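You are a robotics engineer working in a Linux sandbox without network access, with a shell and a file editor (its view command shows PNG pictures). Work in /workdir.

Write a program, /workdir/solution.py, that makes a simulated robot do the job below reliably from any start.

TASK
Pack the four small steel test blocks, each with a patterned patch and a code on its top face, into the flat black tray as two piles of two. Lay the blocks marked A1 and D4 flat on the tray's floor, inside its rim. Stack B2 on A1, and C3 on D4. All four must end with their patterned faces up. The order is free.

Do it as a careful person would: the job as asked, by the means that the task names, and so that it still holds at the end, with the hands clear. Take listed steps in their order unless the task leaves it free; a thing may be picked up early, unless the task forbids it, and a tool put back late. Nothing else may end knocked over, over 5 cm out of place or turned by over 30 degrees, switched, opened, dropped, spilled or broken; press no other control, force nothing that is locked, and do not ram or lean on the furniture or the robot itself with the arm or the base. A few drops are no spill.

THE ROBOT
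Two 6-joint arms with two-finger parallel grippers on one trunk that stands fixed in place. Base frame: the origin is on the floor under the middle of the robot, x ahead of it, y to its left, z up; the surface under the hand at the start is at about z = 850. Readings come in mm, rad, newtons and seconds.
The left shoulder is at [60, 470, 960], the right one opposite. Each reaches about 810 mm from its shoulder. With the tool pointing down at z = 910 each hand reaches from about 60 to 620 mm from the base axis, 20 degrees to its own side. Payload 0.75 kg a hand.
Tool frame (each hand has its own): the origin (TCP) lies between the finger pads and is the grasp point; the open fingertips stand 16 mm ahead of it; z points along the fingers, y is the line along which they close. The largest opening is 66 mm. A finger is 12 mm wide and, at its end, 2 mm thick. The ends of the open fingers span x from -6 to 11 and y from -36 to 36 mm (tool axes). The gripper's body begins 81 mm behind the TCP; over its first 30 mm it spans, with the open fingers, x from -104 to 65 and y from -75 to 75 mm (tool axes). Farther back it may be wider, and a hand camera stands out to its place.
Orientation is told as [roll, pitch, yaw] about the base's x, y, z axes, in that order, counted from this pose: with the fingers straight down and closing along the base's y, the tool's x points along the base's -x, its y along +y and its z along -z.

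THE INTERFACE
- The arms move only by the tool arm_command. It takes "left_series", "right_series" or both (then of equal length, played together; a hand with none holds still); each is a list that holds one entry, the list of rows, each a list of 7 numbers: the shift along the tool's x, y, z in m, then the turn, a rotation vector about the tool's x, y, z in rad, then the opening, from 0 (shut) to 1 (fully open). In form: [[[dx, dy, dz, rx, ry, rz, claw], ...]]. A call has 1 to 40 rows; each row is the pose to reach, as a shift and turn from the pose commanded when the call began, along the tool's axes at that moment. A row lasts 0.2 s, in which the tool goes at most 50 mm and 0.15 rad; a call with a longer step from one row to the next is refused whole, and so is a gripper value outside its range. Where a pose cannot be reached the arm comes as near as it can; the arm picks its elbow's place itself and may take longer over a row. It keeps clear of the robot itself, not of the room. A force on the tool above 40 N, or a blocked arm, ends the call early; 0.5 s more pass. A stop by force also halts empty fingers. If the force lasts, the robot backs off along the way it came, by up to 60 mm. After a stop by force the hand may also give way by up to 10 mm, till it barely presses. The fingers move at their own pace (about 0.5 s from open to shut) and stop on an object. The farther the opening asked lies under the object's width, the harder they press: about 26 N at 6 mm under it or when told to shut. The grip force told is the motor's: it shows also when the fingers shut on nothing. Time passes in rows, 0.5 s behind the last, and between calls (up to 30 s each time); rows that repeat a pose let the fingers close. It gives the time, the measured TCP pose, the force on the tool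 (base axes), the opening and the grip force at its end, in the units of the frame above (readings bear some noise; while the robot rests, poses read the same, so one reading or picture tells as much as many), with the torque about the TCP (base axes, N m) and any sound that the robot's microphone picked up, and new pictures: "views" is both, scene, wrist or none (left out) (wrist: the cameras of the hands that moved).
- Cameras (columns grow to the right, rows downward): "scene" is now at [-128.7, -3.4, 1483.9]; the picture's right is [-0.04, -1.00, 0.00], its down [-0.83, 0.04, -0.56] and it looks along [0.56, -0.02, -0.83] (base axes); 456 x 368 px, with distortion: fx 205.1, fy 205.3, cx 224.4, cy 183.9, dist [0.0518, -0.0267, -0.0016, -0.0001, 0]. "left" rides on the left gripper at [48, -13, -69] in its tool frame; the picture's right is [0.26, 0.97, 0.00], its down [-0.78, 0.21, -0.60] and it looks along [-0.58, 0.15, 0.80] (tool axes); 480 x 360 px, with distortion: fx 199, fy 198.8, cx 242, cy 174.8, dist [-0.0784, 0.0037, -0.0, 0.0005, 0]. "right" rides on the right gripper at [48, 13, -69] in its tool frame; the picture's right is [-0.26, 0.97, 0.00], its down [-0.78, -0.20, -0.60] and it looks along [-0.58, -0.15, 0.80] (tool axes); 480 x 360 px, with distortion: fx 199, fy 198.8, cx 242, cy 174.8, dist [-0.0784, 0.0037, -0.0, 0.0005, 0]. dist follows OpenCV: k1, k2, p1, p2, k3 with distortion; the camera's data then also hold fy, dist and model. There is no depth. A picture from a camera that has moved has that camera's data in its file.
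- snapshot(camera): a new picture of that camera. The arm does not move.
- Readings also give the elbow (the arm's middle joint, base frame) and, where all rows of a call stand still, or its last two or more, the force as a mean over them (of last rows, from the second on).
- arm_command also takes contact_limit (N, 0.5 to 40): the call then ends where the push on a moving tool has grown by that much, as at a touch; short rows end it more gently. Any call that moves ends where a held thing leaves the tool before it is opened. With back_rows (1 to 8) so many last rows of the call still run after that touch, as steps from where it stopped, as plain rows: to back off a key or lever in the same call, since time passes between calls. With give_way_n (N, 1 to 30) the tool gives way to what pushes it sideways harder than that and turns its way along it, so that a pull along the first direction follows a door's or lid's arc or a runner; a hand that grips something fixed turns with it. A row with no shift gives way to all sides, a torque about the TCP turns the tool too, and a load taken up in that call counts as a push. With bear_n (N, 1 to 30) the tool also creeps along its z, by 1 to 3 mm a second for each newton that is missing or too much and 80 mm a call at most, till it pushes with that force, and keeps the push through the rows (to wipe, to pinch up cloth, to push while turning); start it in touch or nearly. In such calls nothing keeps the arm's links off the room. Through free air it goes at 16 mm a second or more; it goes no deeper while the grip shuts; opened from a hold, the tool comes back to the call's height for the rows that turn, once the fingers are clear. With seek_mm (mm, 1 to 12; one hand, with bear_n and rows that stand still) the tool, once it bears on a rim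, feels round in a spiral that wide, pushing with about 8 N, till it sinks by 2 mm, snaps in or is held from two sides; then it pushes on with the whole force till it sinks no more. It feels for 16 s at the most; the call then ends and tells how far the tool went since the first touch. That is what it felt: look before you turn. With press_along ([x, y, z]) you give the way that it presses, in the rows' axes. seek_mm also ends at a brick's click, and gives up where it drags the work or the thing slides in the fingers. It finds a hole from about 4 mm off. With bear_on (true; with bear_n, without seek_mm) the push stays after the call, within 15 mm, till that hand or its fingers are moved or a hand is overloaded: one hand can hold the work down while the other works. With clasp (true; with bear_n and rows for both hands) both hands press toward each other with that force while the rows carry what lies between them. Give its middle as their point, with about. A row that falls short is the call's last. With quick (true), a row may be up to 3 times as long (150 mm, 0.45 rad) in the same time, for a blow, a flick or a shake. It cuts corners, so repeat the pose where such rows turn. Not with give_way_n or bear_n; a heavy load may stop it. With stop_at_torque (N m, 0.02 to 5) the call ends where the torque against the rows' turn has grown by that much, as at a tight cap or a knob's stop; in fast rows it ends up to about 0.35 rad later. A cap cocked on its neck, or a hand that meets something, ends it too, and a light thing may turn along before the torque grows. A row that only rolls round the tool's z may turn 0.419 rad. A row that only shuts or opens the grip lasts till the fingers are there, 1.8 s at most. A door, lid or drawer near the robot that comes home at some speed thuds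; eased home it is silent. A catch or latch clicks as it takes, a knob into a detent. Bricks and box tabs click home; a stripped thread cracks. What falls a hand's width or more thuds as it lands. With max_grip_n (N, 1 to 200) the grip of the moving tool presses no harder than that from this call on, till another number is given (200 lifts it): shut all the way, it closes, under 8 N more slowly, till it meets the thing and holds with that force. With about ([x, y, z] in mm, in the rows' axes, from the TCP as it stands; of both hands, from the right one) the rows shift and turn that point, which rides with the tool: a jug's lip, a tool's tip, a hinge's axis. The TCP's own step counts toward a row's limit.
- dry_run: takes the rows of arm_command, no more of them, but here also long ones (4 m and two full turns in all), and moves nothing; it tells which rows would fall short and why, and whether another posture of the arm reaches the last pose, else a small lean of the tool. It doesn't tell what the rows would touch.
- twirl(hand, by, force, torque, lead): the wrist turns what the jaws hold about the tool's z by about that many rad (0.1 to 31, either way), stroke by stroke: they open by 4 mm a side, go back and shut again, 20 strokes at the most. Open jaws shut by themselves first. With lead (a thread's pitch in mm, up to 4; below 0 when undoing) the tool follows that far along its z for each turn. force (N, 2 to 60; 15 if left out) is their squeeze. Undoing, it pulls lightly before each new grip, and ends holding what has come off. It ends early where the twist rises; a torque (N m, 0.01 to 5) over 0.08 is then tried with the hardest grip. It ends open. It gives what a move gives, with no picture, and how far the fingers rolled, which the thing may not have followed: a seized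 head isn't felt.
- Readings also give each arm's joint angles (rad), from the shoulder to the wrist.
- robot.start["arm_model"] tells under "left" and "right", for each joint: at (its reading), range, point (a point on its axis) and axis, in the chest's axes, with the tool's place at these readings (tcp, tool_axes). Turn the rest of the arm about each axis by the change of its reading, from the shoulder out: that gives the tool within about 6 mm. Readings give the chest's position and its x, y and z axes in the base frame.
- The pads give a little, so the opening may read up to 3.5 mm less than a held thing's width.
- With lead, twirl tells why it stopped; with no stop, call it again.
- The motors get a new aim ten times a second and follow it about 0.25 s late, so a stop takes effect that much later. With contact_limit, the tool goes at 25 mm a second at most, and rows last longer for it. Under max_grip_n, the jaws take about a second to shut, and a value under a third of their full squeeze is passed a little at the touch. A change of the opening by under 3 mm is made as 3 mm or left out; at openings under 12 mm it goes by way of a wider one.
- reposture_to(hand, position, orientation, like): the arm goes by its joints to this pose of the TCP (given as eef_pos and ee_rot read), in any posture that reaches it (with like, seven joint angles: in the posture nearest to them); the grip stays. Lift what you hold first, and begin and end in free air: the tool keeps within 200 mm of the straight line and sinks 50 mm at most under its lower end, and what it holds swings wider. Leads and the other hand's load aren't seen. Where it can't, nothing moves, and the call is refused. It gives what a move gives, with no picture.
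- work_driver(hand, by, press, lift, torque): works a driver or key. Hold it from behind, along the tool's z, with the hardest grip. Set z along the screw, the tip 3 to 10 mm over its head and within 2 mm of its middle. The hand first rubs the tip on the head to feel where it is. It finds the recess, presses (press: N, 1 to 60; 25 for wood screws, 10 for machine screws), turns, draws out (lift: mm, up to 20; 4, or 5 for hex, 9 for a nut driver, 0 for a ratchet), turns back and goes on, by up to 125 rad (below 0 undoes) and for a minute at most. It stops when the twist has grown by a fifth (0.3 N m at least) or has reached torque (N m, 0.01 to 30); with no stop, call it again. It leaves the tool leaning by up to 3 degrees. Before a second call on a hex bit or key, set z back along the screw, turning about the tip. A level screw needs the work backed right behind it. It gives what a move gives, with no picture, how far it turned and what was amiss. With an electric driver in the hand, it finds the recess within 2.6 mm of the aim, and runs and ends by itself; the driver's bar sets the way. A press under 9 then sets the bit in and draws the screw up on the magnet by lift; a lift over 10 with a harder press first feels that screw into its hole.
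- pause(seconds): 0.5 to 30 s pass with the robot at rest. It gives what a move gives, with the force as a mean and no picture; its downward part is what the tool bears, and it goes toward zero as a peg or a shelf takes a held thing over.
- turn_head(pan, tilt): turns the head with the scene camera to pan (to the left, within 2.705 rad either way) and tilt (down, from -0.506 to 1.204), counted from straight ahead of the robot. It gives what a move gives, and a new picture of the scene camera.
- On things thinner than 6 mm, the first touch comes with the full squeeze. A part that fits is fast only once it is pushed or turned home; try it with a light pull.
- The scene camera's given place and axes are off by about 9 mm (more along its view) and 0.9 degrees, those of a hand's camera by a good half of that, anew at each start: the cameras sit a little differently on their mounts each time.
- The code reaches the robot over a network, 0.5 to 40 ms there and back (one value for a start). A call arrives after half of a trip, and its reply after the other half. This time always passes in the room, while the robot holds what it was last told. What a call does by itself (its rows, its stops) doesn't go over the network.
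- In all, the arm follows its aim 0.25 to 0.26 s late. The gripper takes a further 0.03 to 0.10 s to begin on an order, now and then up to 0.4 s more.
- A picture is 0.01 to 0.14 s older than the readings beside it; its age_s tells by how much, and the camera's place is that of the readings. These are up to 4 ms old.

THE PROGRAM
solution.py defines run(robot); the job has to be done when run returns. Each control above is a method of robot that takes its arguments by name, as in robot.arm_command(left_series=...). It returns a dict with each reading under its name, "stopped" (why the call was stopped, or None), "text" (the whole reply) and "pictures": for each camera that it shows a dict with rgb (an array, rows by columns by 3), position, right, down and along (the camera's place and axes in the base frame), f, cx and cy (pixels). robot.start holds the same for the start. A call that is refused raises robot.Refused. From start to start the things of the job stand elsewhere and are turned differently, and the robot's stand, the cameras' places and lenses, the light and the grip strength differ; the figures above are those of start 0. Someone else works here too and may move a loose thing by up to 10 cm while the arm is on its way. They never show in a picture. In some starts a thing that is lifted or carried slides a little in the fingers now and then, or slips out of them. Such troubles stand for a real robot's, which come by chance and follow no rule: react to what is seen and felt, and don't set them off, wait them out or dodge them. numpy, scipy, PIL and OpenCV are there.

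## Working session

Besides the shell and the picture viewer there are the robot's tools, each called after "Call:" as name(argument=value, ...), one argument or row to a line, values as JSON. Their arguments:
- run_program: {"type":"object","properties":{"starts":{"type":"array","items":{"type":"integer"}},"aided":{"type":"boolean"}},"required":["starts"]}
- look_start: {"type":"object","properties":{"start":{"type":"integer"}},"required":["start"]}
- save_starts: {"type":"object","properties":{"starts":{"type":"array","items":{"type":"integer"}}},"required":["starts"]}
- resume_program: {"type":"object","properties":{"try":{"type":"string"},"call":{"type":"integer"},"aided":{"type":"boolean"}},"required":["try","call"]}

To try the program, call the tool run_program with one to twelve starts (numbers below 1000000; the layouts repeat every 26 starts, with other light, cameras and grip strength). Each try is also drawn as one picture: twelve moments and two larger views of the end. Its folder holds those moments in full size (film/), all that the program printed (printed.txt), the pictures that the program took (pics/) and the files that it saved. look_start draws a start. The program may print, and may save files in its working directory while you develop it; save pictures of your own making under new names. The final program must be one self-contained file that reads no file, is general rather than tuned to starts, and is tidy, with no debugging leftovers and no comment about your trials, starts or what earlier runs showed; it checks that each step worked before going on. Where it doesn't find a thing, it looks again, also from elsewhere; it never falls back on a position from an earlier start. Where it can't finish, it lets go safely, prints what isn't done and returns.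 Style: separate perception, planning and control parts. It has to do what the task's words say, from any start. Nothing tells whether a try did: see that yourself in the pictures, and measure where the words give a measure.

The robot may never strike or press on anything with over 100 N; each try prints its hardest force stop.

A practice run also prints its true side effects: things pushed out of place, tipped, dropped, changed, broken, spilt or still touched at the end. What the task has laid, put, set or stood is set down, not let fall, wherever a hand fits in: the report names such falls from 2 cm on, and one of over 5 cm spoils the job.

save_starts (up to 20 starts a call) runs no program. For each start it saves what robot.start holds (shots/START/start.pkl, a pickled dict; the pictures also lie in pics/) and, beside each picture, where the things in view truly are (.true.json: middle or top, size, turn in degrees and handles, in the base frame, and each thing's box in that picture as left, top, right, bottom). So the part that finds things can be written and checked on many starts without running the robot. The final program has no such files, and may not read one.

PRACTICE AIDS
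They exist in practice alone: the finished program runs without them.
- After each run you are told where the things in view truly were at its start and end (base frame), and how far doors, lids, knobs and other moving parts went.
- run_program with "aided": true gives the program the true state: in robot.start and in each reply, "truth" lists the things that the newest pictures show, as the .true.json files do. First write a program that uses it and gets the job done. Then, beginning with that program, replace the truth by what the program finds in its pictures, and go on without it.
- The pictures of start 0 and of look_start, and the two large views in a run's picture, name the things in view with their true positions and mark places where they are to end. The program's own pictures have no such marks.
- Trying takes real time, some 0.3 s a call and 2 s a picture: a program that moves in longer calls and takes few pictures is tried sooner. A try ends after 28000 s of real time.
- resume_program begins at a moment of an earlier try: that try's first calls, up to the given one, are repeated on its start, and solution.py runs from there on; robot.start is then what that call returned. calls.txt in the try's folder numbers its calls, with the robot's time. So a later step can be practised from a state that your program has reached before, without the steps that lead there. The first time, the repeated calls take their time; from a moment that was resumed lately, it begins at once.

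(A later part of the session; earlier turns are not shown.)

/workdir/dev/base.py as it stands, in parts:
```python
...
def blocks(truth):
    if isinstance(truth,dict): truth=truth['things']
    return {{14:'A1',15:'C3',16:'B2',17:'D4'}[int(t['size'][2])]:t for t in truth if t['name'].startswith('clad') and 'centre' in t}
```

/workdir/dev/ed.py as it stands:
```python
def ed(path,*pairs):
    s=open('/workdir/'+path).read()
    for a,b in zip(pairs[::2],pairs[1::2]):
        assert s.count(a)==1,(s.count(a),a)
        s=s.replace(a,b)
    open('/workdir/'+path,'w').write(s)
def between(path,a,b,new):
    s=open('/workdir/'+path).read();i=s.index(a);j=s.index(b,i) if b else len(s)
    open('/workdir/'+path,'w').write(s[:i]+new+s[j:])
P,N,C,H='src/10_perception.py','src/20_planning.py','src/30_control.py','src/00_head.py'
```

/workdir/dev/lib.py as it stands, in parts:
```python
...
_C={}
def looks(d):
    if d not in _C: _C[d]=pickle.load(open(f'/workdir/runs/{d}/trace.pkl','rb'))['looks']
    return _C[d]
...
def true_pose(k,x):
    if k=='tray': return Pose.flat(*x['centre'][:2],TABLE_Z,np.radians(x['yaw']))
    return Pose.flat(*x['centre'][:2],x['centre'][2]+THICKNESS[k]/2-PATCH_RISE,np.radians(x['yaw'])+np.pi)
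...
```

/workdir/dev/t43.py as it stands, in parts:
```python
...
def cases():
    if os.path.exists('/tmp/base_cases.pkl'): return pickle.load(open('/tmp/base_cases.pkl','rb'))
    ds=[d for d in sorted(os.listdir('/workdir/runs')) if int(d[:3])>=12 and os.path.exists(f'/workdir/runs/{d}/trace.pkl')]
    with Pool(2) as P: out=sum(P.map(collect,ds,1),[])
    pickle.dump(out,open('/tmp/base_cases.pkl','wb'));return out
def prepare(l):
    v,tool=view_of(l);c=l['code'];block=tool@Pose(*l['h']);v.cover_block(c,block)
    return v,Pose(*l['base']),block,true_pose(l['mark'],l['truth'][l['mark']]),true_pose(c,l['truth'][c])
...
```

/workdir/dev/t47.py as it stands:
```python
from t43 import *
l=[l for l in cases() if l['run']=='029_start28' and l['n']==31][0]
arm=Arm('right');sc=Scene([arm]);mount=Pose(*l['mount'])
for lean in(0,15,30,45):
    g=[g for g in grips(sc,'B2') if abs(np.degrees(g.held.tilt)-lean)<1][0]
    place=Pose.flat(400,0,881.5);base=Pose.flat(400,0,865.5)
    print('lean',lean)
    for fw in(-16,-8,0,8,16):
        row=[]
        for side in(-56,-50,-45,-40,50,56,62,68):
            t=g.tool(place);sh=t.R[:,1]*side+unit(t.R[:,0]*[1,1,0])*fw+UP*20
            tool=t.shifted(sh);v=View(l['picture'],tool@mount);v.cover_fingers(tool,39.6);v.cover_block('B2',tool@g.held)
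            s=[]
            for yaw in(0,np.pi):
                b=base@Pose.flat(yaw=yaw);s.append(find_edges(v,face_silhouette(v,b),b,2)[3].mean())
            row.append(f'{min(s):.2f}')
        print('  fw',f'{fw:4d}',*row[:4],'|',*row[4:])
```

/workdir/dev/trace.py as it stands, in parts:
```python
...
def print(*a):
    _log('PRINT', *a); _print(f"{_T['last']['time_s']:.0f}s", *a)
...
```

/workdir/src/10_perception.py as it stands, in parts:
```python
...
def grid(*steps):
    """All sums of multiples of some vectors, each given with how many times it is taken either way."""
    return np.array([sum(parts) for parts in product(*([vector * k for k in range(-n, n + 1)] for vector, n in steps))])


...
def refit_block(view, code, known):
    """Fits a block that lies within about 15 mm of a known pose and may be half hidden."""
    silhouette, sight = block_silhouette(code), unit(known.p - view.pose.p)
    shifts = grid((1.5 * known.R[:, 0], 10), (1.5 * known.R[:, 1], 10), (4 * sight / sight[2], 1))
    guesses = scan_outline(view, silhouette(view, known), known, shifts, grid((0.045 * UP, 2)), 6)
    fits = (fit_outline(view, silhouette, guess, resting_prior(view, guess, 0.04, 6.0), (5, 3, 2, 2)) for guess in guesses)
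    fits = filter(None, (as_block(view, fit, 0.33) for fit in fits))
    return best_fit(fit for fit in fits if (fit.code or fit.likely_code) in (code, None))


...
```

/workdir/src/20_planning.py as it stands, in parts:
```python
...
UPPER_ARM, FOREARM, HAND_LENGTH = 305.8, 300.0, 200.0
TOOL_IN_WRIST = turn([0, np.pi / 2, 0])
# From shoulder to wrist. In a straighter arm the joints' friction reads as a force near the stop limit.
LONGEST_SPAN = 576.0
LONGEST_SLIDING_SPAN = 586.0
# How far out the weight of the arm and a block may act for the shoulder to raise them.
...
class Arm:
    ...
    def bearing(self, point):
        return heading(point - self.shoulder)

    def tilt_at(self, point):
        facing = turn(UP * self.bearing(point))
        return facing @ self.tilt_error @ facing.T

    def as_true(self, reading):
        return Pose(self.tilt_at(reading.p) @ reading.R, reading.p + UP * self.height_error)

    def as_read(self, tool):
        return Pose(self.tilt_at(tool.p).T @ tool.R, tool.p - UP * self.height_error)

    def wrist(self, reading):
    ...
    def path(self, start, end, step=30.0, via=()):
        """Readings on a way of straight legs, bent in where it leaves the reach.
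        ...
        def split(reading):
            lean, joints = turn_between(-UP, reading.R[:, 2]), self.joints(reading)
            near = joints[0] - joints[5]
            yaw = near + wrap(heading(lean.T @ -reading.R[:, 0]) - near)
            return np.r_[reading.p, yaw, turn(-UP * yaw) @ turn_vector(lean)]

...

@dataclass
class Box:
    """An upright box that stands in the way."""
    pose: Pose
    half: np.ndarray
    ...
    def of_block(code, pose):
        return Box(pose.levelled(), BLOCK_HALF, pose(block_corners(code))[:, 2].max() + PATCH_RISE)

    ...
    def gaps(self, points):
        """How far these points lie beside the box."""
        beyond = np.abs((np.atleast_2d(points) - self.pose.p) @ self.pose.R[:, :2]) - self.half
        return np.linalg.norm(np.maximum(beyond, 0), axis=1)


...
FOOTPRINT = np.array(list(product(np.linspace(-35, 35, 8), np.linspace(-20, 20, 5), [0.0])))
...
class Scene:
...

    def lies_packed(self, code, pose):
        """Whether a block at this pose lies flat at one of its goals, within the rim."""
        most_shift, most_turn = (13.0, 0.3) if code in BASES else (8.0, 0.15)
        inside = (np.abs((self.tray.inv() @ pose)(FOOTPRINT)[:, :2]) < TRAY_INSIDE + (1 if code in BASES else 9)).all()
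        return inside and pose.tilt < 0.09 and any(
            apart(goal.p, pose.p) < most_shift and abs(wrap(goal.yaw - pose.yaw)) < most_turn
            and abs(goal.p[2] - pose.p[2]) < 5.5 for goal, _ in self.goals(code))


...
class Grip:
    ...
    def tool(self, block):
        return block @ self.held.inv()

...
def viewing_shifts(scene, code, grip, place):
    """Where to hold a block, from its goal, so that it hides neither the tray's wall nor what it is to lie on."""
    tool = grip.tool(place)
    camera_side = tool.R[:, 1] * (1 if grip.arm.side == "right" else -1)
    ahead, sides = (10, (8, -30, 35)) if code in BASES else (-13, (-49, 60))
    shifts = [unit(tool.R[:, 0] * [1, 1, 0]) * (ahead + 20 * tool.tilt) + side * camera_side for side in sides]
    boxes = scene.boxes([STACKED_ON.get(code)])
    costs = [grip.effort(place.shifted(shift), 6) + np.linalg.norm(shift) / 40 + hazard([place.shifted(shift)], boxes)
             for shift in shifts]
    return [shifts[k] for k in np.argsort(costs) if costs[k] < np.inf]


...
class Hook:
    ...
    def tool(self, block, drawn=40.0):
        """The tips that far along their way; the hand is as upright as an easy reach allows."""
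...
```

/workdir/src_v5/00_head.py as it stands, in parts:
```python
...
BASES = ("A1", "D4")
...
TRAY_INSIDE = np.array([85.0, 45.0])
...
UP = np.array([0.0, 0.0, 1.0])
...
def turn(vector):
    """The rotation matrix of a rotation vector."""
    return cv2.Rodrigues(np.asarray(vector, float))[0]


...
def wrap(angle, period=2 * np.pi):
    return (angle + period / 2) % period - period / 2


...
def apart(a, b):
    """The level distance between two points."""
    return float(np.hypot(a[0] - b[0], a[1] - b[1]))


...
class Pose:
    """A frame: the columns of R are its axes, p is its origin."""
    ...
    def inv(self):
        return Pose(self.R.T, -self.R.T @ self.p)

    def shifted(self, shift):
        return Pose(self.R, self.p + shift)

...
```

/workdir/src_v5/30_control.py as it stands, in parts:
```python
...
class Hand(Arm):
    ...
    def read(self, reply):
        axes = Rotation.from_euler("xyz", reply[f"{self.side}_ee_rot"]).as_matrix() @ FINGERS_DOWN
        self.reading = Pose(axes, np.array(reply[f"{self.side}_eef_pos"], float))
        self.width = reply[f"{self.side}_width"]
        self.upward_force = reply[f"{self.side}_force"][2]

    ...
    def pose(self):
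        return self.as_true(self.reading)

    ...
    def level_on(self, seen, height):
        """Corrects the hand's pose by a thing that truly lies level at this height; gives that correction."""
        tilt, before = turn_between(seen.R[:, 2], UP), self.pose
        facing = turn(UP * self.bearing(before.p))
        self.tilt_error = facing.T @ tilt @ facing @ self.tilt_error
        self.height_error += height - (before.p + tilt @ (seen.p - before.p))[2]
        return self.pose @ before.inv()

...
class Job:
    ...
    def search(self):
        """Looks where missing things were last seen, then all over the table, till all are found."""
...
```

```bash
cd /workdir; python3 - <<'E'
import sys;sys.path.insert(0,'dev')
from ed import *
ed(N,'''    def as_true(self, reading):
        return Pose(self.tilt_at(reading.p) @ reading.R, reading.p + UP * self.height_error)

    def as_read(self, tool):
        return Pose(self.tilt_at(tool.p).T @ tool.R, tool.p - UP * self.height_error)
''','''    def rise(self, reading):
        """How much higher the tool is than read. The share of the tilt that arises in the wrist lifts a leaning hand."""
        lean = reading.R[:, 2] @ turn(UP * self.bearing(reading.p))[:, :2]
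        return self.height_error + HAND_LENGTH * self.tilt_error[2, :2] @ (lean * WRIST_SHARE)

    def as_true(self, reading):
        return Pose(self.tilt_at(reading.p) @ reading.R, reading.p + UP * self.rise(reading))

    def as_read(self, tool):
        reading = Pose(self.tilt_at(tool.p).T @ tool.R, tool.p)
        return reading.shifted(-UP * self.rise(reading))
''',
'''TOOL_IN_WRIST = turn([0, np.pi / 2, 0])
''','''TOOL_IN_WRIST = turn([0, np.pi / 2, 0])
# The wrist's share of the tool's error in pitch and in roll.
WRIST_SHARE = np.array([0.5, 1.0])
''')
ed(C,'''        self.height_error += height - (before.p + tilt @ (seen.p - before.p))[2]
''','''        self.height_error += height - (self.pose @ before.inv())(seen.p)[2]
''')
ed(P,'(4 * sight / sight[2], 1))','(4 * sight / sight[2], 2))')
E
cd dev; time OMP_NUM_THREADS=1 python3 t49.py; cat > t54.py <<'E'
"""where slipped blocks landed"""
from lib import *
import os,lib
for d in sorted(os.listdir('/workdir/runs')):
    if int(d[:3])<14 or 20<=int(d[:3])<=26 or not os.path.exists(f'/workdir/runs/{d}/trace.pkl'): continue
    ts=[];c=None;ph=''
    for s in open(f'/workdir/runs/{d}/trace.txt'):
        m=re.search(r'TAKE (\w\w)',s)
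        if m: c=m[1];ph='lift'
        if ' move ' in s and ' L ' in s and ph=='lift': ph='carry'
        if ' look ' in s and ph=='carry': ph='after look'
        if ' SET ' in s: ph='set'
        if 'slipped' in s: ts.append((float(s.split()[0]),c,ph))
    if not ts: continue
    L=looks(d)
    for t,c,ph in ts:
        l=next((l for l in L if l['t']>t),None);x=l['truth'][c];T=true_pose('tray',l['truth']['tray']);q=T.inv()@true_pose(c,x)
        print(d,t,c,ph,'in tray frame',q.p[:2].round(),f"yaw {np.degrees(wrap(q.yaw,np.pi)):.0f} z {x['centre'][2]:.0f} tilt {x['tilt']}")
    lib._C.clear()
E
python3 t54.py
```

```text
block 162 none 3 rms [1.98, 1.22, 1.44] 018/10:15:21 018/10:33:5 025/48:58:6 025/48:78:5
tray 77 none 3 rms [1.63, 1.55, 1.13] 014/17:24:7 015/17:33:6
014_start4 170.9 B2 carry in tray frame [-75.  60.] yaw 52 z 869 tilt 17
014_start4 361.2 C3 carry in tray frame [116.  16.] yaw -89 z 857 tilt 0
014_start4 534.9 C3 lift in tray frame [146. -20.] yaw 80 z 857 tilt 0
016_start15 116.3 A1 carry in tray frame [157. 180.] yaw -88 z 857 tilt 0
016_start15 213.5 C3 carry in tray frame [-140. -182.] yaw 67 z 857 tilt 0
016_start15 271.4 B2 carry in tray frame [  1. -10.] yaw -89 z 866 tilt 163
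017_start15 152.6 A1 carry in tray frame [ 43. 186.] yaw -1 z 857 tilt 0
017_start25 143.1 B2 carry in tray frame [175. 238.] yaw 52 z 858 tilt 0
017_start4 274.3 B2 lift in tray frame [-159.  -29.] yaw -76 z 858 tilt 0
018_start10 160.6 A1 lift in tray frame [147. 107.] yaw 37 z 857 tilt 0
018_start48 190.8 A1 carry in tray frame [ -61. -171.] yaw -70 z 857 tilt 0
019_start48 162.3 A1 carry in tray frame [ -24. -145.] yaw -81 z 857 tilt 0
019_start48 222.7 C3 lift in tray frame [-213.  156.] yaw -66 z 857 tilt 0
028_start29 66.1 A1 carry in tray frame [-44.  10.] yaw -88 z 861 tilt 0
028_start29 88.1 A1 lift in tray frame [-41.  10.] yaw -89 z 861 tilt 0
028_start29 114.0 A1 set in tray frame [-41.  -6.] yaw 83 z 861 tilt 0
028_start29 139.2 B2 lift in tray frame [168. 115.] yaw 76 z 858 tilt 0
028_start33 64.8 D4 carry in tray frame [  6. 261.] yaw 58 z 858 tilt 0
028_start35 155.1 B2 carry in tray frame [ 85. 117.] yaw 68 z 858 tilt 0
028_start46 218.7 B2 carry in tray frame [187.  -6.] yaw 77 z 858 tilt 0
029_start34 186.5 C3 carry in tray frame [-156. -157.] yaw -43 z 857 tilt 0
029_start37 110.7 A1 carry in tray frame [-103. -183.] yaw -20 z 857 tilt 0
029_start40 152.4 B2 carry in tray frame [ 16. 198.] yaw -20 z 858 tilt 0
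029_start45 178.4 C3 lift in tray frame [  84. -145.] yaw -3 z 857 tilt 0
030_start52 89.4 A1 carry in tray frame [-229.   36.] yaw -44 z 857 tilt 0
030_start52 153.8 B2 carry in tray frame [-109.   24.] yaw 90 z 865 tilt 22
030_start55 36.5 D4 lift in tray frame [144. -40.] yaw -52 z 858 tilt 0
030_start55 157.6 C3 carry in tray frame [ 199. -118.] yaw 55 z 857 tilt 0
real	3m38.550s
user	5m50.499s
sys	1m10.756s
```

```bash
cd /workdir; python3 - <<'E'
import sys;sys.path.insert(0,'dev')
from ed import *
ed(P,'shifts = grid((1.5 * known.R[:, 0], 10), (1.5 * known.R[:, 1], 10), (4 * sight / sight[2], 2))','shifts = grid((1.5 * known.R[:, 0], 12), (1.5 * known.R[:, 1], 12), (4 * sight / sight[2], 2))',
'within about 15 mm of a known pose and may','within about 20 mm of a known pose and may')
E
cd dev; cat > t55.py <<'E'
from t43 import *
if __name__=='__main__':
    cv2.setNumThreads(1);L=[l for l in cases() if (l['run'],l['n'])!=('014_start4',32)];t0=time.time()
    D=[]
    for l in L:
        v,known,block,T,B=prepare(l);D.append(known.inv()(block.p)-T.inv()(B.p))
    print('true-known pct',np.percentile(np.abs(D),[50,90,99,100],axis=0).T.tolist())
    with Pool(2) as P: R=P.map(one,L,4)
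    E=np.array([r[0] for r in R]);A=np.array([r[1] for r in R])
    print('none',np.isnan(E[:,0]).sum(),'rms',np.sqrt(np.nanmean(E**2,0)),f'{(time.time()-t0)*2/len(L):.2f}s each')
    for l,(e,a,iv,c,t) in zip(L,R):
        if not np.abs(e).max()<4.5 or a<0.85: print(l['run'],l['n'],l['code'],l['mark'],e,f'a{a:.2f} v{iv:.2f} t{t:.1f}',c)
E
OMP_NUM_THREADS=1 python3 t55.py
```

```text
true-known pct [[3.328011962940934, 7.835174163992815, 13.820637914813124, 14.604260074221145], [2.41896893611235, 6.103740658163917, 12.738065784309944, 14.642705267788301], [2.349692004384906, 6.641653535346086, 14.586503166481501, 15.15230174308715]]
none 3 rms [1.1 1.1 1.5] 2.16s each
013_start18 24 C3 D4 [ 2.5 -2.   7.3] a0.73 v0.94 t4.5 D4
013_start18 25 C3 D4 [nan nan nan] a0.00 v0.00 t0.0 None
016_start5 19 A1 D4 [1.6 2.4 3.6] a0.84 v0.67 t0.1 D4
018_start10 33 B2 A1 [-4.5  0.1 -0.3] a1.00 v0.85 t1.5 A1
025_start48 58 A1 D4 [nan nan nan] a0.00 v0.00 t0.0 None
025_start48 59 A1 D4 [ 3.2 -2.4  1.4] a0.81 v1.00 t0.9 None
025_start48 78 C3 D4 [-1.1 -4.7 -0.2] a0.93 v0.60 t0.7 None
028_start26 15 A1 D4 [ 0.5 -2.   3.9] a0.84 v0.79 t1.9 D4
029_start28 25 B2 A1 [nan nan nan] a0.00 v0.00 t0.0 None
029_start31 14 A1 D4 [-1.2  2.   3.6] a0.85 v0.81 t0.9 D4
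```

```bash
cd /workdir; sed -i 's/for side in(-56,-50,-45,-40,50,56,62,68)/for side in(-64,-60,-56,-49,50,56,60,68)/; s/for fw in(-16,-8,0,8,16)/for fw in(-16,-12,-8,0,4)/' dev/t47.py; (cd dev; python3 t47.py)
python3 - <<'E'
import sys;sys.path.insert(0,'dev')
from ed import *
ed(N,'(-13, (-49, 60))','(-13, (-57, 60))')
between(N,'    def lies_packed(self, code, pose):','\n\n@dataclass\nclass Grip','''    def leaves_room(self, code, pose):
        """Whether a lower block at this pose leaves room for the other one, and for a finger between the piles."""
        box = Box.of_block(code, pose)
        others = [(self.blocks[other], 13.0) for other in BASES if other != code and other in self.packed]
        others = others or [(goal, 26.0) for goal, cost in self.goals(code) if cost == 0]
        return any(box.gaps(other(FOOTPRINT)).min() > gap for other, gap in others)

    def lies_packed(self, code, pose):
        """Whether a block at this pose lies flat within the rim: on the floor, or squarely on its lower block."""
        most_shift, most_turn = (13.0, 0.3) if code in BASES else (8.0, 0.15)
        inside = (np.abs((self.tray.inv() @ pose)(FOOTPRINT)[:, :2]) < TRAY_INSIDE + (1 if code in BASES else 9)).all()
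        goals = [goal for goal, _ in self.goals(code) if abs(goal.p[2] - pose.p[2]) < 5.5]
        at_goal = any(apart(goal.p, pose.p) < most_shift and abs(wrap(goal.yaw - pose.yaw)) < most_turn for goal in goals)
        return bool(goals) and inside and pose.tilt < 0.09 and (at_goal or code in BASES and self.leaves_room(code, pose))
''')
E
(OMP_NUM_THREADS=1 python3 dev/t16.py $(seq 0 12) > /tmp/b0.txt & OMP_NUM_THREADS=1 python3 dev/t16.py $(seq 13 25) > /tmp/b1.txt; wait); cat /tmp/b0.txt /tmp/b1.txt | grep -oE "(B2|C3)[LR][0-9]+=?\([0-9]\)" | sed -E 's/.*\(/(/' | sort | uniq -c; grep -E "\(0\)|STUCK|LOOP|(B2|C3)[LR][0-9]+\(1\)" /tmp/b?.txt
```

```text
lean 0
  fw  -16 0.79 0.79 0.75 0.71 | 0.52 0.62 0.75 0.83
  fw  -12 0.75 0.75 0.73 0.71 | 0.46 0.60 0.71 0.73
  fw   -8 0.75 0.73 0.73 0.69 | 0.46 0.52 0.65 0.69
  fw    0 0.62 0.62 0.62 0.58 | 0.40 0.44 0.54 0.58
  fw    4 0.60 0.56 0.54 0.54 | 0.33 0.40 0.52 0.54
lean 15
  fw  -16 0.71 0.73 0.73 0.71 | 0.65 0.81 0.83 0.98
  fw  -12 0.79 0.77 0.77 0.79 | 0.60 0.75 0.79 0.92
  fw   -8 0.81 0.81 0.79 0.75 | 0.52 0.67 0.71 0.85
  fw    0 0.83 0.81 0.79 0.75 | 0.42 0.54 0.60 0.71
  fw    4 0.75 0.73 0.73 0.67 | 0.42 0.52 0.52 0.65
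lean 30
  fw  -16 0.65 0.65 0.65 0.67 | 0.71 0.77 0.85 1.00
  fw  -12 0.69 0.69 0.71 0.73 | 0.69 0.75 0.81 1.00
  fw   -8 0.73 0.75 0.77 0.83 | 0.67 0.71 0.79 1.00
  fw    0 0.88 0.90 0.92 0.88 | 0.56 0.65 0.73 0.94
  fw    4 0.96 0.96 0.94 0.94 | 0.54 0.60 0.65 0.92
lean 45
  fw  -16 0.60 0.60 0.62 0.62 | 0.75 0.81 0.83 0.94
  fw  -12 0.65 0.65 0.65 0.69 | 0.71 0.75 0.81 0.94
  fw   -8 0.69 0.71 0.71 0.73 | 0.65 0.73 0.77 0.90
  fw    0 0.85 0.85 0.88 0.83 | 0.58 0.62 0.71 0.83
  fw    4 0.90 0.90 0.92 0.88 | 0.56 0.60 0.67 0.81
     10 (1)
     42 (2)
/tmp/b0.txt:2  C3R40drag/s0/150/t0 B2R35drag/s10/60/t45 D4R0(3) A1R35(3) B2R15(1) C3R10(2) 21s
/tmp/b0.txt:5  B2L25drag/s-10/150/t0 D4R0(3) A1L25(2) C3R25(2) B2L25(1) 13s
/tmp/b0.txt:7  D4R0(3) A1L30(3) B2L30(1) C3R5(2) 1s
/tmp/b0.txt:9  C3R35drag/s0/180/t0 D4R0(3) A1R15(3) B2L35>(350,35) B2R15(1) C3R5(2) 17s
/tmp/b0.txt:12  B2hook-r46/s30/150 D4R0(3) A1R30(2) B2R5(1) C3R10(2) 9s
/tmp/b1.txt:15  B2R30drag/s10/150/t0 D4R0(3) A1L10>(315,0) A1R10(2) B2R5(1) C3R0(2) 19s
/tmp/b1.txt:16  D4R0(3) A1R15(3) B2R35(1) C3R0(2) 1s
/tmp/b1.txt:18  C3hook-r52/s0/180 A1L10(3) D4R40(3) C3R40(1) B2L15(2) 15s
/tmp/b1.txt:24  B2R40drag/s0/150/t0 D4R0(3) A1R15(3) B2R10(1) C3R5(2) 8s
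/tmp/b1.txt:25  B2L20drag/s-10/120/t0 [drag clamp 15] D4R0(3) A1L5>(315,0) A1R5(3) C3R30(2) B2L45(1) 31s
```

```bash
cd /workdir && cat build.sh && ./build.sh && wc -l src/*.py solution.py && ls runs | tail -5
```

```text
#!/bin/bash
cd /workdir; cat src/*.py > solution.py; [ "$1" = final ] || cat dev/trace.py >> solution.py; python3 -c "import solution" && wc -l solution.py
1824 solution.py
   132 src/00_head.py
   474 src/10_perception.py
   624 src/20_planning.py
   505 src/30_control.py
  1824 solution.py
  3559 total
030_start55
030_start56
030_start57
030_start58
030_start59
```

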